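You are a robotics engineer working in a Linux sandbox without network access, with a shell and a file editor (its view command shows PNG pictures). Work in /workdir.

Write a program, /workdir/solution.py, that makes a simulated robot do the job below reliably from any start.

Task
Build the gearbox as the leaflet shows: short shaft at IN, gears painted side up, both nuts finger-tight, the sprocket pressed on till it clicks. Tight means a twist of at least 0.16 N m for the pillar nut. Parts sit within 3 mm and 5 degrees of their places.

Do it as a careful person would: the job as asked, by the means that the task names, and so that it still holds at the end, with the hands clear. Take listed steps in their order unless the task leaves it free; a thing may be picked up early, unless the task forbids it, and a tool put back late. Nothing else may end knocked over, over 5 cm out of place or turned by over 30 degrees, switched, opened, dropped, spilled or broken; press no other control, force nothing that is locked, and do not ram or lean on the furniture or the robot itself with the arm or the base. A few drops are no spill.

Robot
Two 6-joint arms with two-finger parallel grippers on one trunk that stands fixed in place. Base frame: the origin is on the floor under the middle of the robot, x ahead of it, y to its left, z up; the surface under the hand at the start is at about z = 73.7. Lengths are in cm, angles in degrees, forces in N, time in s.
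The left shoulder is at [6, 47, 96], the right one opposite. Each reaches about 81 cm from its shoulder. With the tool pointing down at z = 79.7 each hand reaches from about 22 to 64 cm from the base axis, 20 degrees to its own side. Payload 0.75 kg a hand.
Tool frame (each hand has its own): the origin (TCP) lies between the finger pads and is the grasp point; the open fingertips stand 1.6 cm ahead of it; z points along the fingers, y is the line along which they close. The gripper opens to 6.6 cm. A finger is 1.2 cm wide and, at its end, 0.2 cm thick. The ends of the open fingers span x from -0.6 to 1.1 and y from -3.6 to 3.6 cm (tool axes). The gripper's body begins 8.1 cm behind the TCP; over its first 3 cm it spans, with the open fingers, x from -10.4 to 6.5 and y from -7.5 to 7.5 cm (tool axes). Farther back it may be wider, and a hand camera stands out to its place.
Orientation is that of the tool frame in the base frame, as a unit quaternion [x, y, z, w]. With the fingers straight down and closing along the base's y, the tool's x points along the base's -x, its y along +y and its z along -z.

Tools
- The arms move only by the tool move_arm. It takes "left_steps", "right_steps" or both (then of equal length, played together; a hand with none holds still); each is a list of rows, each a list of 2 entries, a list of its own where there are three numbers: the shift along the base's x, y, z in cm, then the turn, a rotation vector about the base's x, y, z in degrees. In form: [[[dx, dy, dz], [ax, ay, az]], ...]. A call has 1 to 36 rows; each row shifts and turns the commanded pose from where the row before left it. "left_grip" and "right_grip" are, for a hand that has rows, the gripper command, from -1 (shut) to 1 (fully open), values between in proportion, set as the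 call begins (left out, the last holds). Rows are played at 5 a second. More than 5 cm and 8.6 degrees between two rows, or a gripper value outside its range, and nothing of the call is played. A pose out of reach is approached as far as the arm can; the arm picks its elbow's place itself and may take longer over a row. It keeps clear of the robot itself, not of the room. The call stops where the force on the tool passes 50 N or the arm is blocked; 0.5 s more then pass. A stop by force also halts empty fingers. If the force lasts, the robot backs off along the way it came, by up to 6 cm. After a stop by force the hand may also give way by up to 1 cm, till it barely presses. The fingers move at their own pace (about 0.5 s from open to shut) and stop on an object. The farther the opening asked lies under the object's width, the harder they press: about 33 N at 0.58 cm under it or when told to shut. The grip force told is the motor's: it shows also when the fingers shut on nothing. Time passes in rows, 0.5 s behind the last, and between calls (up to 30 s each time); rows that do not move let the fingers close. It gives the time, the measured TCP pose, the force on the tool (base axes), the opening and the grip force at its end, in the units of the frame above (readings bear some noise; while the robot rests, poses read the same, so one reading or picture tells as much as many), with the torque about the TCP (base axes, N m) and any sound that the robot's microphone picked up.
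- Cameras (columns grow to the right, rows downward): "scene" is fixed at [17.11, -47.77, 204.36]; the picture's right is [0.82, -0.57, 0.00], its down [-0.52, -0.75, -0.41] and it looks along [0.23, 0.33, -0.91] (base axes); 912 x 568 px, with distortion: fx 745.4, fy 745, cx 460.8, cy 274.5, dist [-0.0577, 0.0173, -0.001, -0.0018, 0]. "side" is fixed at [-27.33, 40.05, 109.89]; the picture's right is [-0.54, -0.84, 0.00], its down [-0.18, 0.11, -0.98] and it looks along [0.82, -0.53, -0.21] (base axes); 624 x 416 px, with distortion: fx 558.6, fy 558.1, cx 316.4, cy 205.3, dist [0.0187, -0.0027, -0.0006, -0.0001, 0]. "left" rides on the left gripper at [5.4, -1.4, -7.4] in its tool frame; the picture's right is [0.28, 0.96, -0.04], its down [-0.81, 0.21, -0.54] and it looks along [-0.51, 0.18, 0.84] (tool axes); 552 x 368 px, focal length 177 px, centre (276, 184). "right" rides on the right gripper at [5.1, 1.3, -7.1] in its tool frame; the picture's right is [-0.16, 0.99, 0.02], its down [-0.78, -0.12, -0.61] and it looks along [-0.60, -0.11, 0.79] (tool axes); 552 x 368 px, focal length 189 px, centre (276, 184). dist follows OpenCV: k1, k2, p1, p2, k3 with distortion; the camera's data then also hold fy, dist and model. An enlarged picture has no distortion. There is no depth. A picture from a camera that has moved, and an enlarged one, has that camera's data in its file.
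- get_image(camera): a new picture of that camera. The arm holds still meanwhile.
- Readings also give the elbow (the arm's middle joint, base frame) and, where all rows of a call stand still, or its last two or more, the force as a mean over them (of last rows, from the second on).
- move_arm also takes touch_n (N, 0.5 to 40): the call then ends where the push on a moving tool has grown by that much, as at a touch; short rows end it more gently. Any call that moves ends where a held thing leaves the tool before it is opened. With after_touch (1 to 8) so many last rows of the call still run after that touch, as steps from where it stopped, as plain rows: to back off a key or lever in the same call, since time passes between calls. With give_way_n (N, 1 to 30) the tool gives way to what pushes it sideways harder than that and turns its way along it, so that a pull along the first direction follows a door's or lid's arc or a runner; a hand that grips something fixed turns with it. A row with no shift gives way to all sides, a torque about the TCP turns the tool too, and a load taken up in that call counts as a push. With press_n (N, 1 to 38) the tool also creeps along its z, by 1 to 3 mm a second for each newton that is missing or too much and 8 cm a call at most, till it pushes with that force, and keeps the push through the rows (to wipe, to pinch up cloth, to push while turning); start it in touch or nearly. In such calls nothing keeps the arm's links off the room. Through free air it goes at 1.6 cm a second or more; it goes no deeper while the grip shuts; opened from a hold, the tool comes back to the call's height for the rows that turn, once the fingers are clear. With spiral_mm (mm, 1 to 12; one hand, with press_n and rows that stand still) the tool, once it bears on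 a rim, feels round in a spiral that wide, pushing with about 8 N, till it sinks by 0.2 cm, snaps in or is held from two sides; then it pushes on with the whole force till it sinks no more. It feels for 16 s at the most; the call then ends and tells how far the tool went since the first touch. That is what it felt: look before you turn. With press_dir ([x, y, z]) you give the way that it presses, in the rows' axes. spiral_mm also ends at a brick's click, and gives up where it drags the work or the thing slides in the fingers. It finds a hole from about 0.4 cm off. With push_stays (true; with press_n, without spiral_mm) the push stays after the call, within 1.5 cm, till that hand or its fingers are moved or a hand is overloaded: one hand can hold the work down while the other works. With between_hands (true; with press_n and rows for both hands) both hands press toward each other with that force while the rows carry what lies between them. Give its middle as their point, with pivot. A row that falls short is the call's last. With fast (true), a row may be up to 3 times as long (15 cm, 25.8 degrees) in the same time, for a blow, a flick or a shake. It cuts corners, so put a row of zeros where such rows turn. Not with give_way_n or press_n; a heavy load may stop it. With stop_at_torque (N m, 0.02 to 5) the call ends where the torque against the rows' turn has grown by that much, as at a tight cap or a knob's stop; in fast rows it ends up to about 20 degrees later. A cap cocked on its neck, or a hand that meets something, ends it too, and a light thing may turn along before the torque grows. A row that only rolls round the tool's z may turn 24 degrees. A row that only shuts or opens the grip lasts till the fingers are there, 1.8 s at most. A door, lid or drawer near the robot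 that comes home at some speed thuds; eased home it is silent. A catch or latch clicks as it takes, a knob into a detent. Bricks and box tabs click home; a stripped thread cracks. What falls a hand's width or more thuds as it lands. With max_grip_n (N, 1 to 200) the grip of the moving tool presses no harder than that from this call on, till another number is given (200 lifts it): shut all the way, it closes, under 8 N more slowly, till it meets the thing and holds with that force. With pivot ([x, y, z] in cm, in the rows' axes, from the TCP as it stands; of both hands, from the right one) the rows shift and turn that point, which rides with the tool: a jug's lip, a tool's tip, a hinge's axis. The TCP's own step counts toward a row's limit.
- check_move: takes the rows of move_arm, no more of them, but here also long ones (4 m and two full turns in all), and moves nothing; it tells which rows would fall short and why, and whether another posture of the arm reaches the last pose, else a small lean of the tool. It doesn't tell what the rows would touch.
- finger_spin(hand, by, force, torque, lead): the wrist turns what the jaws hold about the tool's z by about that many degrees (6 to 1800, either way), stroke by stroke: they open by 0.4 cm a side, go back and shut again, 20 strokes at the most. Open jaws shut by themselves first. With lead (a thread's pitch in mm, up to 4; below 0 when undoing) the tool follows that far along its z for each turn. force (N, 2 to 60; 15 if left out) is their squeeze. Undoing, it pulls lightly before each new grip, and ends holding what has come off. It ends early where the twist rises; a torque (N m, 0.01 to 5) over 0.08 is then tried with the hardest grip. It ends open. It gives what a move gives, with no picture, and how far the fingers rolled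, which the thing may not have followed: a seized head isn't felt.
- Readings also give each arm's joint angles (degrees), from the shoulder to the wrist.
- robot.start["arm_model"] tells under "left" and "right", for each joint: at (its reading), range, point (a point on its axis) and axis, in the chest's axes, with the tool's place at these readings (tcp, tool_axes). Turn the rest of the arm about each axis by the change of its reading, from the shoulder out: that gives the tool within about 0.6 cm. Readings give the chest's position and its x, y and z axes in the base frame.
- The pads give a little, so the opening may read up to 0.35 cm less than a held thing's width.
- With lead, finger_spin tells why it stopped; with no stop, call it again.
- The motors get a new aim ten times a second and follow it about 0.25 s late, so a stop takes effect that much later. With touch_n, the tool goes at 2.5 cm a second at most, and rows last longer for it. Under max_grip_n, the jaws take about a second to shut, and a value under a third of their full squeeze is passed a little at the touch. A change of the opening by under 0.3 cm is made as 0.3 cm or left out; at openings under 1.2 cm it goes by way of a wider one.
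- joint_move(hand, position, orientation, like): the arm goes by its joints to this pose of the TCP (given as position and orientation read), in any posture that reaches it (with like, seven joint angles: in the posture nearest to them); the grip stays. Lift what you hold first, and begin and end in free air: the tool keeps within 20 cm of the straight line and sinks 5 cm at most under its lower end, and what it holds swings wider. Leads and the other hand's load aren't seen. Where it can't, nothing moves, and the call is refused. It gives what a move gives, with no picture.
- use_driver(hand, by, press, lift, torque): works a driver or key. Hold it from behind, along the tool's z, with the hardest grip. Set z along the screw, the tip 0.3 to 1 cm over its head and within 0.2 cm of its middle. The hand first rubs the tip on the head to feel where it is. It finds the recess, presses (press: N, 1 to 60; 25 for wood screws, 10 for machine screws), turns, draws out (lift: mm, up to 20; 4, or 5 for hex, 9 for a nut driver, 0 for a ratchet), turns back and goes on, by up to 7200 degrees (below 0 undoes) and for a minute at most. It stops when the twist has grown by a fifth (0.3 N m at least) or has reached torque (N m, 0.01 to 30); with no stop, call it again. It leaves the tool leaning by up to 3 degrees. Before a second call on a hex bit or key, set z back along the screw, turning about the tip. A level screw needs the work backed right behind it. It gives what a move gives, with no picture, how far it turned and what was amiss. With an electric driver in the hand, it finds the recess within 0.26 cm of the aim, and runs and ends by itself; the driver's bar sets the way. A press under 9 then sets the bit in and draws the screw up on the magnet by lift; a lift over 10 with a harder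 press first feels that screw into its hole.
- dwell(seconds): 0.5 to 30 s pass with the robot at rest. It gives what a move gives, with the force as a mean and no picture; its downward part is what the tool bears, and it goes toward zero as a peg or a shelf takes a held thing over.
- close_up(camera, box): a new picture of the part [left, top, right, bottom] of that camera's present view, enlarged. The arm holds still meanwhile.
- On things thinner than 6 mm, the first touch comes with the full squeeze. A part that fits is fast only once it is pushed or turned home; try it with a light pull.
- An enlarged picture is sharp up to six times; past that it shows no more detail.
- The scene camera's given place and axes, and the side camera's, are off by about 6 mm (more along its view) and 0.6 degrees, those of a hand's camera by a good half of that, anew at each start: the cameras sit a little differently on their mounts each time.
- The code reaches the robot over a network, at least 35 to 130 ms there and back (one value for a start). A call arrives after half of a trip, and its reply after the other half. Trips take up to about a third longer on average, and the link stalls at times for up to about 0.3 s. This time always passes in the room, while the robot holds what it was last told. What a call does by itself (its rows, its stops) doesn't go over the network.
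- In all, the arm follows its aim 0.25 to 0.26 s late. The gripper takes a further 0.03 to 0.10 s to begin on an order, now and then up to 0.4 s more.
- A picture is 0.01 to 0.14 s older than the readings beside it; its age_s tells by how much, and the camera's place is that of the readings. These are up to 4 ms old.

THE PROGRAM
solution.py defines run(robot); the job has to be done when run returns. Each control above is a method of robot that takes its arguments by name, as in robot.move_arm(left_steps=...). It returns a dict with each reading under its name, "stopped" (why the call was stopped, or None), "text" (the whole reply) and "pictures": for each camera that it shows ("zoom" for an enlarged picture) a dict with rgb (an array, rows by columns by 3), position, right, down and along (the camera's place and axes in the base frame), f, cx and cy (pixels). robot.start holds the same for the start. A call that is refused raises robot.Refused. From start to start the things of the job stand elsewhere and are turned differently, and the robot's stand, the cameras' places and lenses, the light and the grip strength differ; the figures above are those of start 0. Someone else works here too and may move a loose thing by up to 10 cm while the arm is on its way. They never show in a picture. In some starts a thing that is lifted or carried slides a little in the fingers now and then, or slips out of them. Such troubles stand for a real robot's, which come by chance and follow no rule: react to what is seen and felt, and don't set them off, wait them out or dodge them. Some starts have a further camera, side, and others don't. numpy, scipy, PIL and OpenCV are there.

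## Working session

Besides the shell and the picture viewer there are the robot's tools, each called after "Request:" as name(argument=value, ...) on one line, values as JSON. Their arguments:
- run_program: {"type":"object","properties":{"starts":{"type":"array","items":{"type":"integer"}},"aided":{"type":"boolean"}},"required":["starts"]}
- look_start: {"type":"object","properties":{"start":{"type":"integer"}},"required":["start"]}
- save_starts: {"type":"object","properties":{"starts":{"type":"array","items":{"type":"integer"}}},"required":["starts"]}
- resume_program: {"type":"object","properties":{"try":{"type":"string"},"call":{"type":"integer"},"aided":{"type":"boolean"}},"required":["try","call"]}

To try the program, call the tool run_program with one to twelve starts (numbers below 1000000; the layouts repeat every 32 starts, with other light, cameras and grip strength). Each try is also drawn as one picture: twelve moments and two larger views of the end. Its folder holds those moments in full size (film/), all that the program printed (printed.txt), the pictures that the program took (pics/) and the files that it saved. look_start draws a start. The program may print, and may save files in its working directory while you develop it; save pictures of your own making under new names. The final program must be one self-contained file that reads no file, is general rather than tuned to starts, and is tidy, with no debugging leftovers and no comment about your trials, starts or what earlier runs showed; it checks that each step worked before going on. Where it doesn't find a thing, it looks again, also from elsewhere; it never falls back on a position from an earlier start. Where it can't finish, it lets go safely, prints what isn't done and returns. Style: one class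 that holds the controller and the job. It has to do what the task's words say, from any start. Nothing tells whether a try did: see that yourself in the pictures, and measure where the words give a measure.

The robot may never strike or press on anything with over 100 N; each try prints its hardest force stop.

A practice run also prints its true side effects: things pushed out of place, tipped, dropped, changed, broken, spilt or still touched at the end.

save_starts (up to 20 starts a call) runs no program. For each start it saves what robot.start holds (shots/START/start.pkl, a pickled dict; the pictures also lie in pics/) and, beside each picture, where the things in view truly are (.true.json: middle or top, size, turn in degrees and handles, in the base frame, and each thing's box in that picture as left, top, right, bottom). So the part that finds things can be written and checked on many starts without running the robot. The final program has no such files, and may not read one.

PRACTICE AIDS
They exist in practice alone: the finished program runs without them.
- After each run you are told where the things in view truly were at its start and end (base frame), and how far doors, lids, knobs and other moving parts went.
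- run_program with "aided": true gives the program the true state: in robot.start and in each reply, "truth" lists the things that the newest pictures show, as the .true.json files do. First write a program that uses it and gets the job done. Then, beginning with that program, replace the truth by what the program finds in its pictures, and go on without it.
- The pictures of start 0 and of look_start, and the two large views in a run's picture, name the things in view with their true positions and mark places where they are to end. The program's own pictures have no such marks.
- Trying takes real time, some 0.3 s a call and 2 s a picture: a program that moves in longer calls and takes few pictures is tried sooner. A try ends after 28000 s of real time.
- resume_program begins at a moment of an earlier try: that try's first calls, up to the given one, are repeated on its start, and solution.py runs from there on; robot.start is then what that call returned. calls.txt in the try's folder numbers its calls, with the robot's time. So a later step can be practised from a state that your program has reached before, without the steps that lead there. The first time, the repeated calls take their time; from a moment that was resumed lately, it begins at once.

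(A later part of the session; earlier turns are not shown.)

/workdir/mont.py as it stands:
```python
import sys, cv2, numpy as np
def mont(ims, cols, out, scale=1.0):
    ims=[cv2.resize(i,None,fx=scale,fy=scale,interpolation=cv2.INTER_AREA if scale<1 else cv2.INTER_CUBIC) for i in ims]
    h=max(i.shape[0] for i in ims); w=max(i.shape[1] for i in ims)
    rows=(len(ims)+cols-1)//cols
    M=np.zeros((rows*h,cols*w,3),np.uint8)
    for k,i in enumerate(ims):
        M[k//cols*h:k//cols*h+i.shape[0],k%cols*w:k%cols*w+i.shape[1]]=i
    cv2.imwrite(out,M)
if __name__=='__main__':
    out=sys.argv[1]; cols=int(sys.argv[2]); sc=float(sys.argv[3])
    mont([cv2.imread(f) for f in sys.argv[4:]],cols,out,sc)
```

```bash
cd /workdir; ls -R runs/003_start0; head -c 3500 runs/003_start0/printed.txt; cat runs/003_start0/calls.txt | cut -c1-200
```

```text
runs/003_start0:
calls.txt
film
film.png
pics
printed.txt
solution.py

runs/003_start0/film:
00_0s.png
01_0s.png
02_0s.png
03_2s.png
04_2s.png
05_2s.png
06_2s.png
07_2s.png
08_2s.png
09_4s.png
10_4s.png
11_4s.png

runs/003_start0/pics:
000_left.json
000_left.png
000_right.json
000_right.png
000_scene.json
000_scene.png
000_side.json
000_side.png
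002_scene.json
002_scene.png
003_side.json
003_side.png
004_zoom.json
004_zoom.png
005_zoom.json
005_zoom.png
006_zoom.json
006_zoom.png
007_zoom.json
007_zoom.png
008_zoom.json
008_zoom.png
009_zoom.json
009_zoom.png
010_zoom.json
010_zoom.png
011_zoom.json
011_zoom.png
012_zoom.json
012_zoom.png
013_zoom.json
013_zoom.png
014_zoom.json
014_zoom.png
015_zoom.json
015_zoom.png
016_zoom.json
016_zoom.png
017_zoom.json
017_zoom.png
018_zoom.json
018_zoom.png
['Refused', 'start']
time_s: 2.2
left_position: [33.94, 35.09, 107.29]
left_orientation: [0.001, 1.0, 0.004, -0.007]
left_contact_force: [6.4, -2.4, 3.0]
left_wrist_torque: [-0.05, -0.08, 0.06]
left_opening: 6.59
left_grip_force: 0.2
left_joint angles: [23.1, -9.9, 0.0, 98.6, 0.0, 92.2, 23.0]
left_elbow: [6.59, 46.71, 126.61]
right_position: [26.32, -34.01, 107.15]
right_orientation: [-0.001, 1.0, -0.005, -0.007]
right_contact_force: [5.0, 4.4, 3.3]
right_wrist_torque: [0.06, 0.0, -0.09]
right_opening: 6.59
right_grip_force: 0.0
right_joint angles: [32.6, -21.6, 0.0, 109.6, -0.1, 93.1, 32.5]
right_elbow: [1.4, -50.0, 126.09]
left joints allow a turn about the tool's z of: [190.0, -150.0]
right joints allow a turn about the tool's z of: [140.0, -200.0]
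chest position: [-0.0, -0.01, 96.0]
chest axes: [[1.0, 0.0, 0.0], [0.0, 1.0, 0.0], [0.0, 0.0, 1.0]]
['stopped', 'text', 'time_s', 'left_position', 'left_orientation', 'left_contact_force', 'left_wrist_torque', 'left_opening', 'left_grip_force', 'left_joint angles', 'left_elbow', 'right_position', 'right_orientation', 'right_contact_force', 'right_wrist_torque', 'right_opening', 'right_grip_force', 'right_joint angles', 'right_elbow', "left joints allow a turn about the tool's z of", "right joints allow a turn about the tool's z of", 'chest position', 'chest axes', 'truth', 'pictures'] []
taken
{'position': array([ 17.11, -47.77, 204.36]), 'right': array([ 0.8196, -0.5729,  0.    ]), 'down': array([-0.523 , -0.7482, -0.4082]), 'along': array([ 0.2339,  0.3346, -0.9129]), 'f': 1619.1, 'cx': 259.2, 'cy': 581.1, 'age_s': 0.1, 'rgb': (572, 912, 3)}
{'position': array([ 17.11, -47.77, 204.36]), 'right': array([ 0.8196, -0.5729,  0.    ]), 'down': array([-0.523 , -0.7482, -0.4082]), 'along': array([ 0.2339,  0.3346, -0.9129]), 'f': 4187.8, 'cx': 91.4, 'cy': 1384.8, 'age_s': 0.103, 'rgb': (572, 912, 3)}
{'position': array([ 17.11, -47.77, 204.36]), 'right': array([ 0.8196, -0.5729,  0.    ]), 'down': array([-0.523 , -0.7482, -0.4082]), 'along': array([ 0.2339,  0.3346, -0.9129]), 'f': 4201.9, 'cx': -306.5, 'cy': 1048.8, 'age_s': 0.116, 'rgb': (572, 912, 3)}
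{'position': array([ 17.11, -47.77, 204.36]), 'right': array([ 0.8196, -0.5729,  0.    ]), 'down': array([-0.523 , -0.7482, -0.4082]), 'along': array([ 0.2339,  0.3346, -0.9129]), 'f': 4219.7, 'cx': 203.4, 'cy': 1106.9, 'age_s': 0.063, 'rgb': (572, 912, 3)}
{'position': array([ 17.11, -47.77, 204.36]), 'right': array([ 0.8196, -0.5729,  0.    ]), 'down': array([-0.523 , -0.7482, -0.4082]), 'along': array([ 0.2339,  0.3346, -0.9129]), 'f': 3530.3, 'cx': 7.4, 'cy': 640.2, 'age_s': 0.086, 'rgb': (572, 912, 3)}
{'position': array([-27.33,  40.05, 109.89]), 'right': array([-0.5419, -0.8404,  0.    ]), 'down': array([-0.1776,  0.1145, -0.9774]), 'along': array([ 0.8215, -0.5297, -0.2113]), 'f': 1216.4, 'cx': 672.8, 'cy': 163.9, 'age_s': 0.086, 'rgb': (414, 624, 3)}
{'position': array([-27.33,  40.05, 109.89]), 'right': array([-0.5419, -0.8404,  0.    ]), 'down': array([-0.1776,  0.1145, -0.9774]), 'along': array([ 0.8215, -0.5297, -0.2113]), 'f': 3352.3, 'cx': 1713.4, 'cy': 331.3, 'age_s': 0.099, 'rgb': (414, 624, 3)}
{'position': array([-27.33,  40.05, 109.89]), 'right': array([-0.5419, -0.8404,  0.    ]), 'down': array([-0.1776,  0.1145, -0.9774]), 'along': array([ 0.8215, -0.5297, -0.2113]), 'f': 3348.4, 'cx': 1116.0, 'cy': 331.4, 'age_s': 0.112, 'rgb': (414, 624, 3)}
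{'position': array([-27.33,  40.05, 109.89]), 'right': array([-0.5419, -0.8404, 1 2.2 s move_arm
2 2.3 s get_image
3 2.4 s get_image
4 2.4 s close_up
5 2.5 s close_up
6 2.6 s close_up
7 2.7 s close_up
8 2.8 s close_up
9 2.8 s close_up
10 2.9 s close_up
11 3.0 s close_up
12 3.0 s close_up
13 3.1 s close_up
14 3.2 s close_up
15 3.3 s close_up
16 3.4 s close_up
17 3.4 s close_up
18 3.5 s close_up
```

View /workdir/runs/003_start0/film.png

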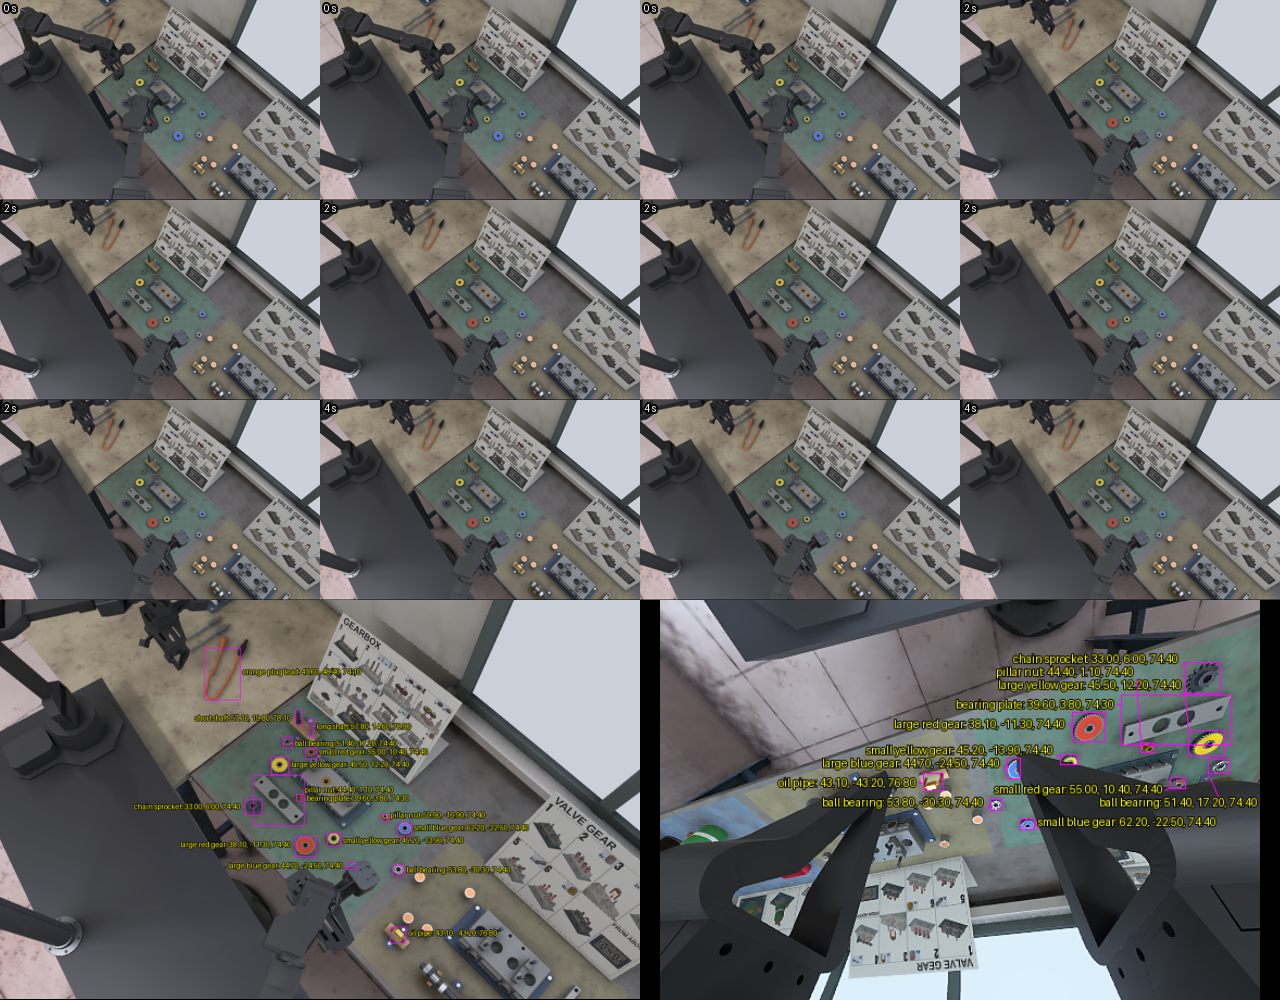

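```bash
cd /workdir; P=runs/003_start0/pics; python3 mont.py tmp/a.png 2 1.5 $P/01{0,1,2,3,4,5}_zoom.png; python3 mont.py tmp/b.png 2 1 $P/00{5,6,7,8}_zoom.png $P/01{6,7}_zoom.png
```

```text
(no output)
```

View /workdir/tmp/a.png

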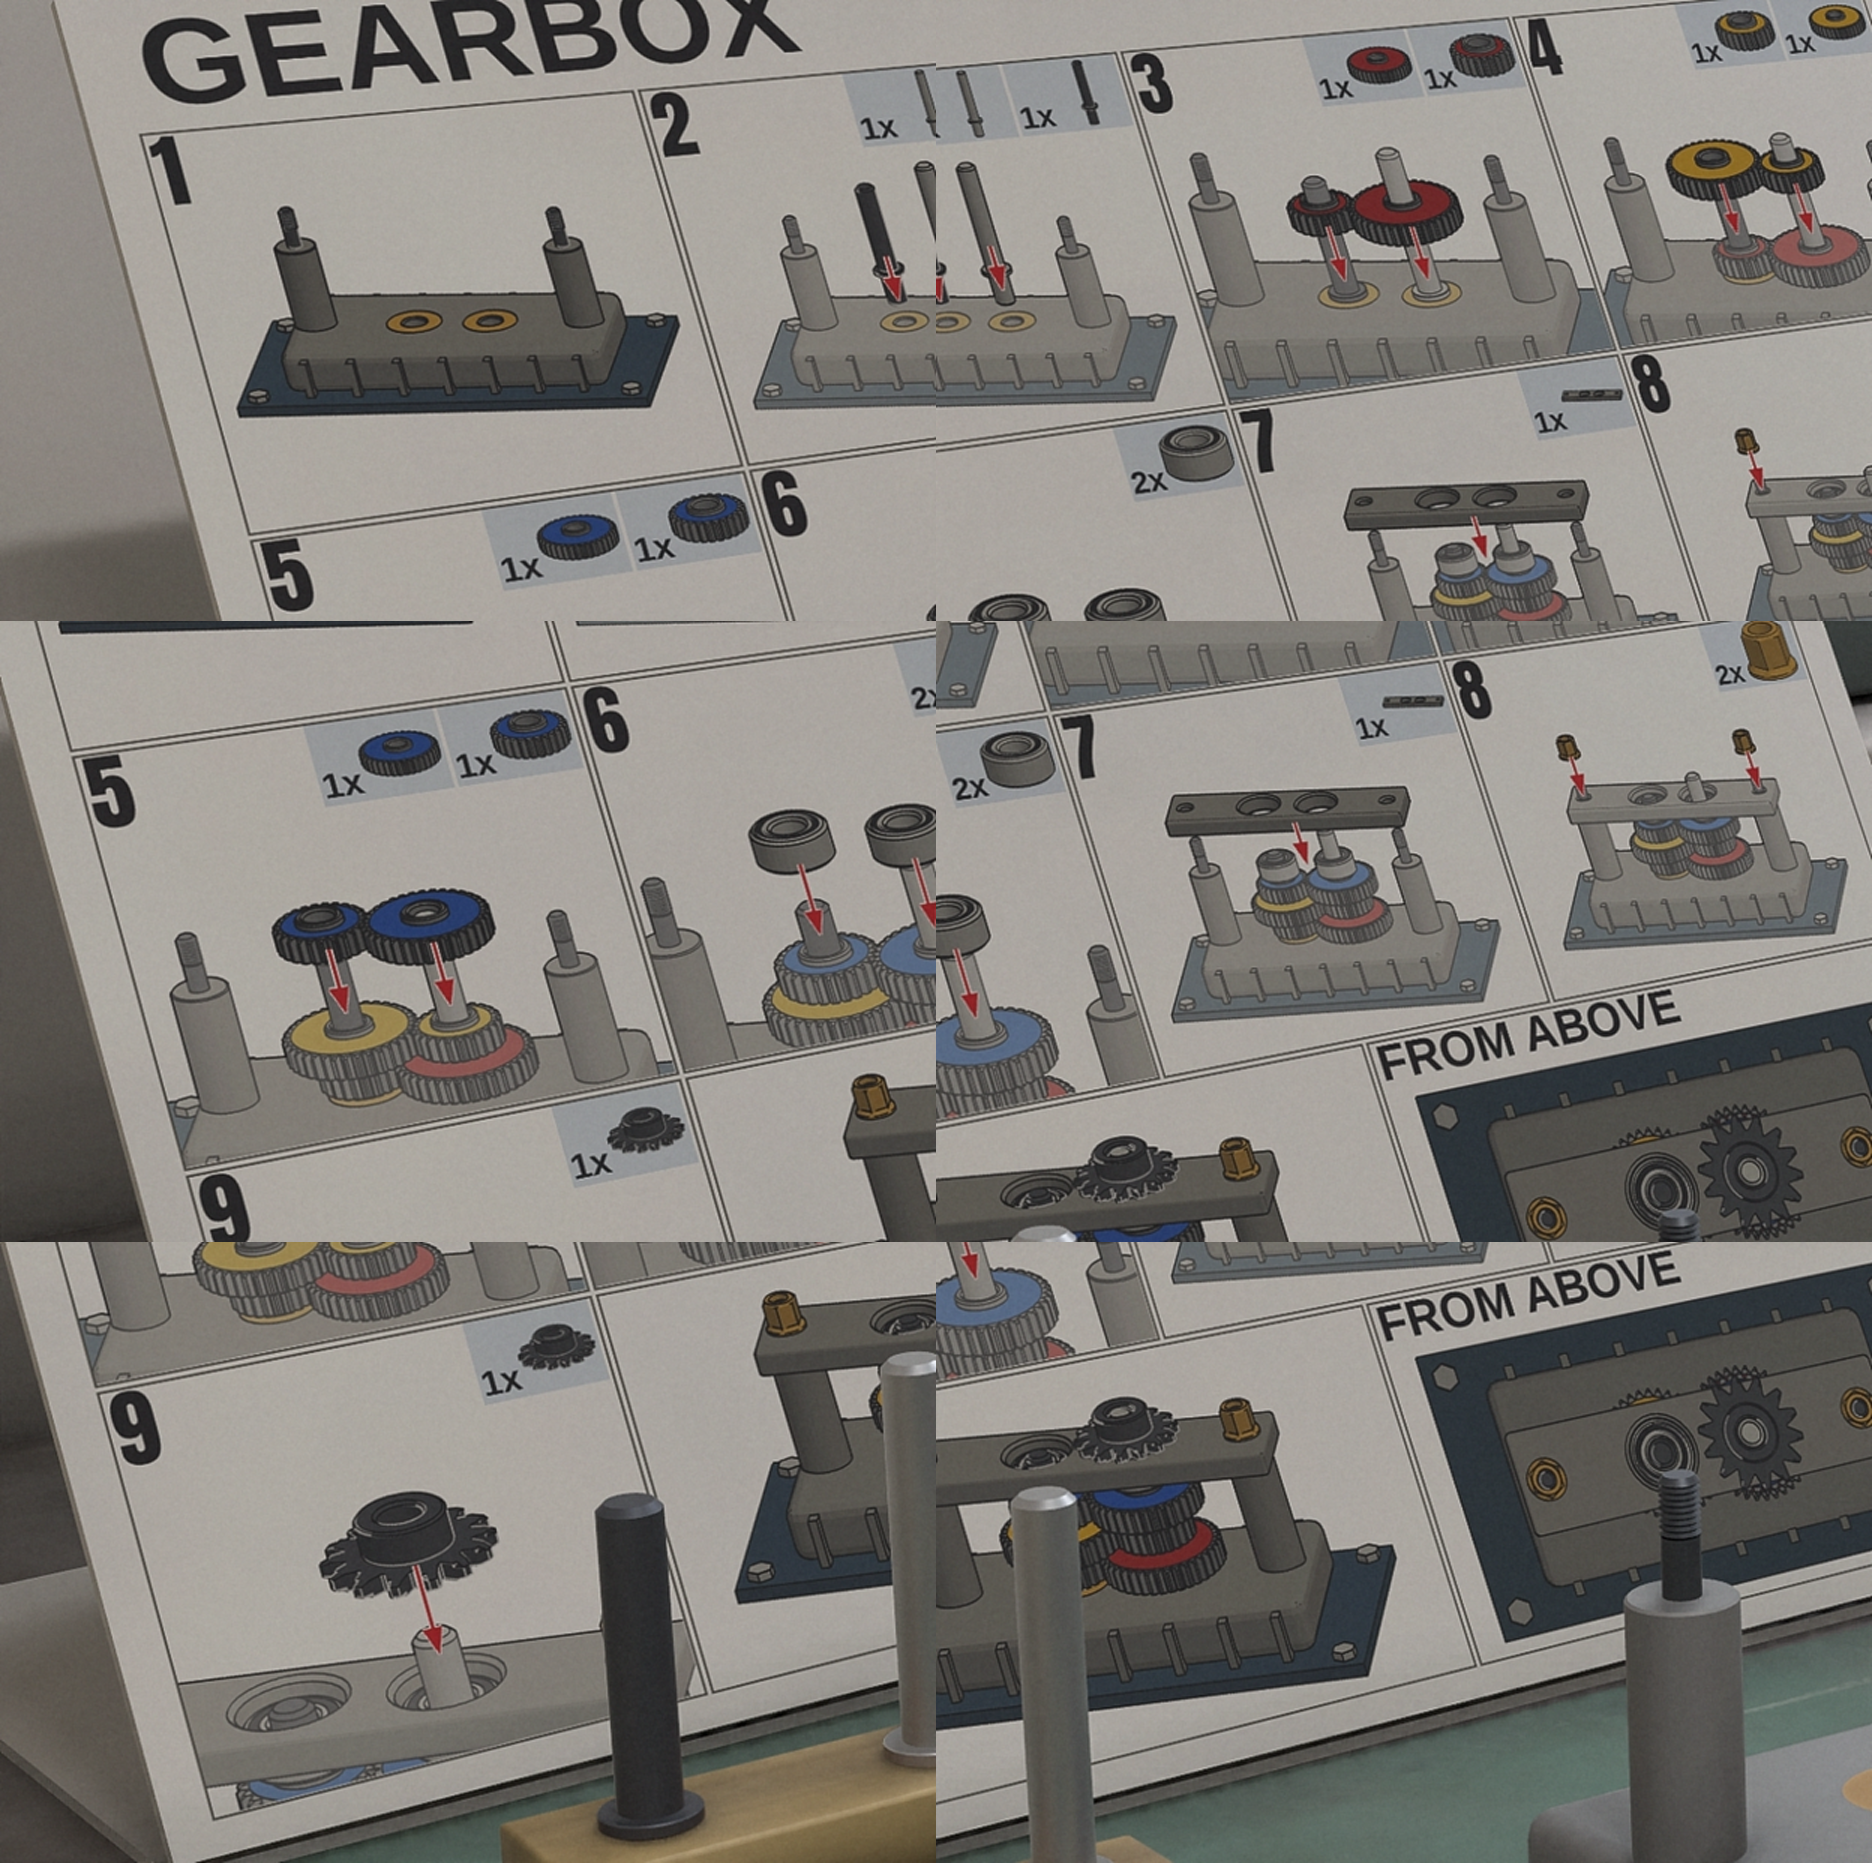

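View /workdir/tmp/b.png

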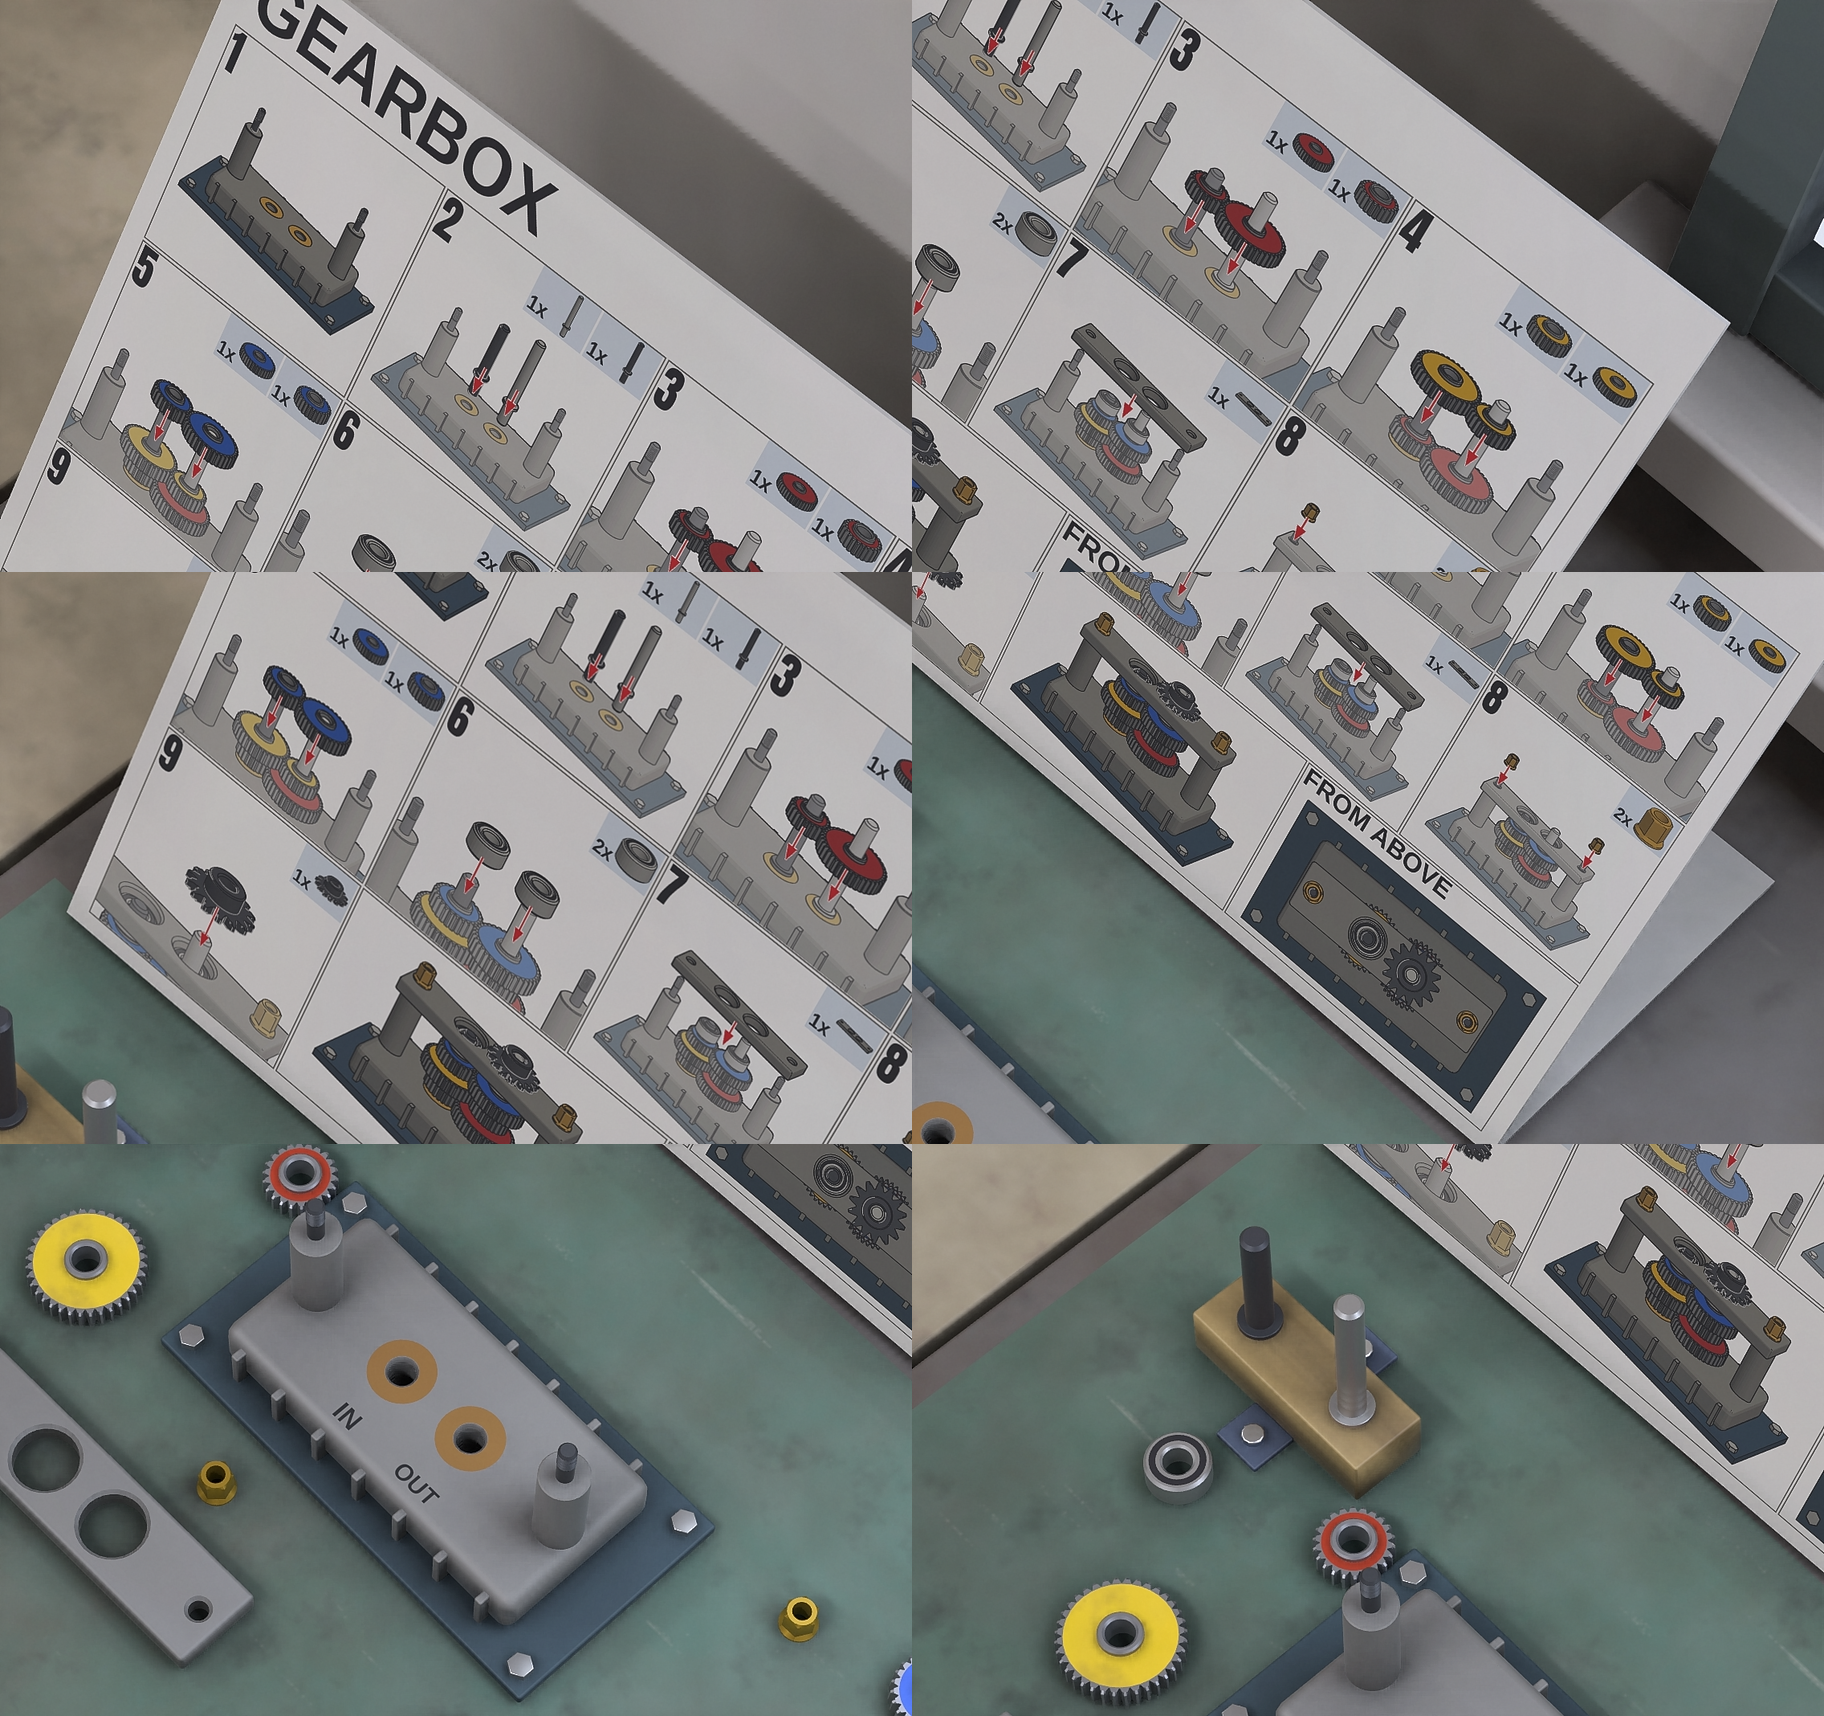

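```bash
cd /workdir; cat > stats.py <<'E'
import json,glob,pickle,numpy as np
from collections import defaultdict
D=defaultdict(list)
for s in range(20):
    T={}
    for c in ['scene','left','right','side']:
        try: j=json.load(open(f'shots/{s}/pics/000_{c}.true.json'))
        except: continue
        for t in j['things']: T[(t['name'],tuple(t['centre']))]=t
    d=pickle.load(open(f'shots/{s}/start.pkl','rb'))
    p=d['pictures']
    print(s,len(T),'L',d['left_position'],'R',d['right_position'],'scene',p['scene']['position'],p['scene']['f'],p['scene']['rgb'].shape[:2],p['scene'].get('model'),'side',p['side']['position'] if 'side' in p else None, p['side']['f'],p['side'].get('model'),p['left']['f'],p['right']['f'],p['left']['rgb'].shape[:2], p['left'].get('model'))
    for t in T.values(): D[t['name']].append((s,t))
for n,l in D.items():
    c=np.array([t['centre'] for s,t in l]); 
    print(n,len(l),c.min(0),c.max(0), set(tuple(t.get('size',[])) for s,t in l), set(t.get('tilt') for s,t in l))
print([(s,t['yaw']) for s,t in D['short shaft']])
print([(s,t['yaw'],t['centre']) for s,t in D['bearing plate']])
E
python3 stats.py; python3 mont.py tmp/a.png 3 1 shots/{1,2,3,4,5,6,7,8,9,10,11,12}/pics/000_side.png;  python3 mont.py tmp/b.png 2 0.9 shots/{12,13,14,15,16,17,18,19}/pics/000_scene.png
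```

```text
0 16 L [33.36, 11.45, 98.91] R [30.26, -18.31, 106.85] scene [ 17.11 -47.77 204.36] 745.4 (568, 912) radial side [-27.33  40.05 109.89] 558.6 radial 176.7 189.1 (368, 552) None
1 16 L [34.55, 6.86, 99.65] R [34.55, -23.54, 107.63] scene [ 74.93 -15.43 166.5 ] 642.8 (568, 912) radial side [ 28.53  59.66 105.76] 539.9 radial 174.9 154.1 (368, 552) None
2 16 L [36.62, 36.85, 104.35] R [28.68, -0.01, 103.24] scene [ 25.68  -6.34 171.28] 557.9 (568, 912) radial side [ 13.2  -64.47 108.14] 512.0 radial 186.2 189.8 (368, 552) None
3 15 L [40.99, 32.84, 105.75] R [28.2, -5.75, 103.83] scene [ 27.69 -14.4  175.74] 687.8 (568, 912) radial side [ 10.32 -73.57 123.97] 475.3 radial 161.7 180.0 (368, 552) None
4 16 L [35.59, 21.99, 106.09] R [33.44, -10.94, 104.1] scene [ 23.83   2.08 174.35] 620.7 (568, 912) radial side [ 24.04 -81.46 115.71] 558.6 radial 155.6 163.4 (368, 552) None
5 16 L [32.31, 14.49, 102.42] R [27.75, -7.81, 105.56] scene [ 39.52 -12.38 174.32] 671.2 (568, 912) radial side [ 11.14 101.49 140.41] 564.1 radial 172.6 184.4 (368, 552) None
6 16 L [31.98, 15.22, 102.48] R [32.04, -14.8, 102.43] scene [ 54.72  -7.01 177.4 ] 705.8 (568, 912) radial side [ 26.76 -83.55 112.1 ] 566.0 radial 184.0 163.2 (368, 552) None
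7 16 L [39.63, 20.01, 100.17] R [32.77, -13.03, 103.0] scene [ 21.16   3.94 176.25] 569.8 (568, 912) radial side [ 23.21  78.37 125.5 ] 546.0 radial 183.0 169.0 (368, 552) None
8 16 L [34.79, 23.1, 101.39] R [34.14, -8.33, 99.12] scene [ 43.11  -2.72 182.1 ] 707.2 (568, 912) radial side [ -4.47  97.64 133.76] 558.6 radial 187.2 159.2 (368, 552) None
9 16 L [32.22, 14.56, 99.46] R [27.09, -9.9, 107.45] scene [ 54.68 -17.34 172.72] 617.7 (568, 912) radial side [  3.94 -73.78 117.68] 516.5 radial 168.3 161.8 (368, 552) None
10 16 L [31.42, 16.28, 103.14] R [32.89, -12.64, 103.17] scene [ 15.94 -72.06 134.02] 563.7 (568, 912) radial side [ 61.93 104.9  133.97] 564.1 radial 164.7 174.6 (368, 552) None
11 16 L [32.24, 14.71, 105.86] R [32.98, -12.49, 99.62] scene [ 73.74  12.09 203.81] 752.8 (568, 912) radial side [ 32.17 -73.14 126.79] 515.2 radial 164.1 159.9 (368, 552) None
12 16 L [30.08, 18.74, 111.18] R [28.24, -5.55, 106.18] scene [ 43.41  16.49 175.97] 585.5 (568, 912) radial side [ 22.51 -67.7  121.14] 492.4 radial 156.7 180.5 (368, 552) None
13 16 L [33.7, 10.6, 98.95] R [31.31, -16.39, 105.57] scene [ 61.24 -10.87 177.33] 621.5 (568, 912) radial side [ 31.34  71.6  122.7 ] 522.4 radial 160.6 185.9 (368, 552) None
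14 16 L [40.79, 27.0, 102.74] R [33.16, -11.93, 104.22] scene [ 28.76  25.06 173.68] 600.4 (568, 912) radial side [ 45.22  80.08 119.37] 493.3 radial 174.7 161.2 (368, 552) None
15 16 L [35.14, 2.11, 98.54] R [39.77, -39.78, 106.3] scene [ 10.05 -15.73 171.48] 622.6 (568, 912) radial side [ 20.92 -88.41 125.66] 489.1 radial 185.7 163.7 (368, 552) None
16 14 L [26.6, 11.5, 106.63] R [27.92, -7.17, 106.17] scene [ 24.34 -19.55 175.82] 713.4 (568, 912) radial side [ 56.24 -84.83 124.31] 479.5 radial 163.1 154.5 (368, 552) None
17 16 L [37.92, 30.74, 101.42] R [34.93, -3.82, 101.94] scene [ 27.36 -19.58 174.7 ] 675.6 (568, 912) radial side [-21.13 101.39 138.03] 558.6 radial 160.2 170.3 (368, 552) None
18 16 L [36.02, 29.01, 107.65] R [27.95, -6.97, 107.31] scene [ 29.13  29.24 172.83] 615.2 (568, 912) radial side [ 17.12 111.98 130.97] 569.8 radial 155.4 159.7 (368, 552) None
19 16 L [34.79, 5.57, 98.64] R [35.26, -22.44, 104.88] scene [  8.8    2.56 177.08] 704.7 (568, 912) radial side [ 11.88  70.51 128.47] 576.0 radial 178.9 188.7 (368, 552) None
short shaft 20 [46.1 -5.4 77.6] [63.6 36.5 79.3] {(1.8, 1.8, 8.0), (1.8, 1.8, 8.1), (1.8, 1.8, 8.2), (1.8, 1.8, 7.9), (1.9, 1.9, 8.4), (1.9, 1.9, 8.3)} {0}
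long shaft 20 [47.3  0.  78.4] [62.4 31.3 80.1] {(1.9, 1.9, 10.0), (1.8, 1.8, 9.7), (1.9, 1.9, 9.9), (1.8, 1.8, 9.4), (1.8, 1.8, 9.5), (1.8, 1.8, 9.8), (1.8, 1.8, 9.6)} {0}
small red gear 20 [ 26.1 -40.2  73.9] [58.8 31.2 75.6] {(2.9, 2.9, 1.4), (2.8, 2.8, 1.3), (2.9, 2.9, 1.3), (3.0, 3.0, 1.4)} {0}
large red gear 20 [ 29.3 -38.2  73.9] [58.5 22.8 75.6] {(5.1, 5.1, 1.4), (4.9, 4.9, 1.3), (5.2, 5.2, 1.4), (5.0, 5.0, 1.3)} {0}
large yellow gear 20 [ 29.2 -33.4  73.9] [61.6 27.3 75.6] {(4.8, 4.8, 1.3), (4.9, 4.9, 1.4), (4.8, 4.8, 1.4), (5.0, 5.0, 1.4), (4.7, 4.7, 1.3)} {0}
small yellow gear 20 [ 29.4 -34.3  73.9] [59.2 21.6 75.6] {(3.3, 3.3, 1.4), (3.2, 3.2, 1.3), (3.1, 3.1, 1.3), (3.2, 3.2, 1.4)} {0}
small blue gear 20 [ 30.3 -22.5  73.9] [62.2 35.5 75.6] {(3.4, 3.4, 1.4), (3.2, 3.2, 1.3), (3.3, 3.3, 1.4), (3.3, 3.3, 1.3)} {0}
large blue gear 20 [ 24.8 -36.   73.9] [63.5 24.3 75.6] {(4.5, 4.5, 1.3), (4.8, 4.8, 1.4), (4.7, 4.7, 1.4), (4.6, 4.6, 1.3)} {0}
ball bearing 40 [ 25.5 -46.4  73.8] [63.5 33.4 75.5] {(2.7, 2.7, 1.3), (2.7, 2.7, 1.2), (2.8, 2.8, 1.3), (2.6, 2.6, 1.2)} {0}
bearing plate 20 [25.4 -9.5 73.8] [57.7 25.3 75.5] {(16.1, 3.9, 1.1), (17.1, 4.2, 1.2), (16.2, 4.0, 1.1), (17.2, 4.2, 1.2), (16.6, 4.1, 1.2), (16.2, 3.9, 1.1), (16.7, 4.1, 1.2), (16.9, 4.1, 1.2), (17.0, 4.1, 1.2), (16.4, 4.0, 1.1)} {0}
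pillar nut 40 [ 27.9 -35.8  73.9] [66.3 27.4 75.6] {(1.6, 1.6, 1.3), (1.6, 1.6, 1.4), (1.7, 1.7, 1.4)} {0}
chain sprocket 20 [ 29.6 -34.3  73.9] [56.8 36.5 75.6] {(4.5, 4.5, 1.5), (4.3, 4.3, 1.4), (4.2, 4.2, 1.4), (4.4, 4.4, 1.5)} {0}
oil pipe 17 [ 25.  -54.3  76.6] [ 43.1 -26.5  78.2] {(4.8, 1.2, 5.9), (4.7, 1.2, 5.8), (4.7, 1.2, 5.7), (4.4, 1.1, 5.4), (5.0, 1.3, 6.1), (4.9, 1.2, 6.0), (4.4, 1.1, 5.5), (5.0, 1.3, 6.2), (5.1, 1.3, 6.3)} {0}
tappet bucket 17 [ 34.5 -50.1  74.5] [ 52.6 -19.4  76.3] {(2.6, 2.6, 2.7), (2.7, 2.7, 2.8), (2.4, 2.4, 2.5), (2.8, 2.8, 2.9), (2.5, 2.5, 2.6)} {0}
orange plug lead 1 [55.9 49.4 74. ] [55.9 49.4 74. ] {()} {None}
gearbox leaflet 2 [ 66.8 -22.7  86.2] [67.9  2.9 87.3] {(38.9, 17.8, 24.6), (42.4, 19.4, 26.8)} {0}
[(0, -83.0), (1, -103.0), (2, -80.0), (3, -84.0), (4, -95.0), (5, -90.0), (6, -78.0), (7, -89.0), (8, -101.0), (9, -97.0), (10, -89.0), (11, -77.0), (12, -83.0), (13, -96.0), (14, -102.0), (15, -89.0), (16, -85.0), (17, -83.0), (18, -101.0), (19, -85.0)]
[(0, -81.0, [39.6, 3.8, 74.3]), (1, -101.0, [34.1, -9.5, 74.9]), (2, 69.0, [28.4, 21.6, 73.8]), (3, -107.0, [38.9, -1.8, 74.3]), (4, -96.0, [32.1, 5.4, 75.1]), (5, 81.0, [28.7, 1.7, 74.5]), (6, -10.0, [33.9, 2.0, 75.5]), (7, -144.0, [32.9, 6.0, 75.2]), (8, -114.0, [36.5, 7.4, 74.5]), (9, 79.0, [57.7, -6.8, 74.8]), (10, -105.0, [31.1, 5.3, 74.9]), (11, -67.0, [27.0, 10.6, 75.0]), (12, -91.0, [25.4, 25.3, 74.4]), (13, -104.0, [29.5, -3.7, 74.1]), (14, -108.0, [34.6, 6.3, 74.8]), (15, 109.0, [28.4, -9.1, 73.9]), (16, -82.0, [38.1, -2.0, 73.9]), (17, -74.0, [40.0, 13.3, 74.1]), (18, -95.0, [42.6, 8.1, 74.2]), (19, -68.0, [33.0, 0.8, 74.0])]
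```

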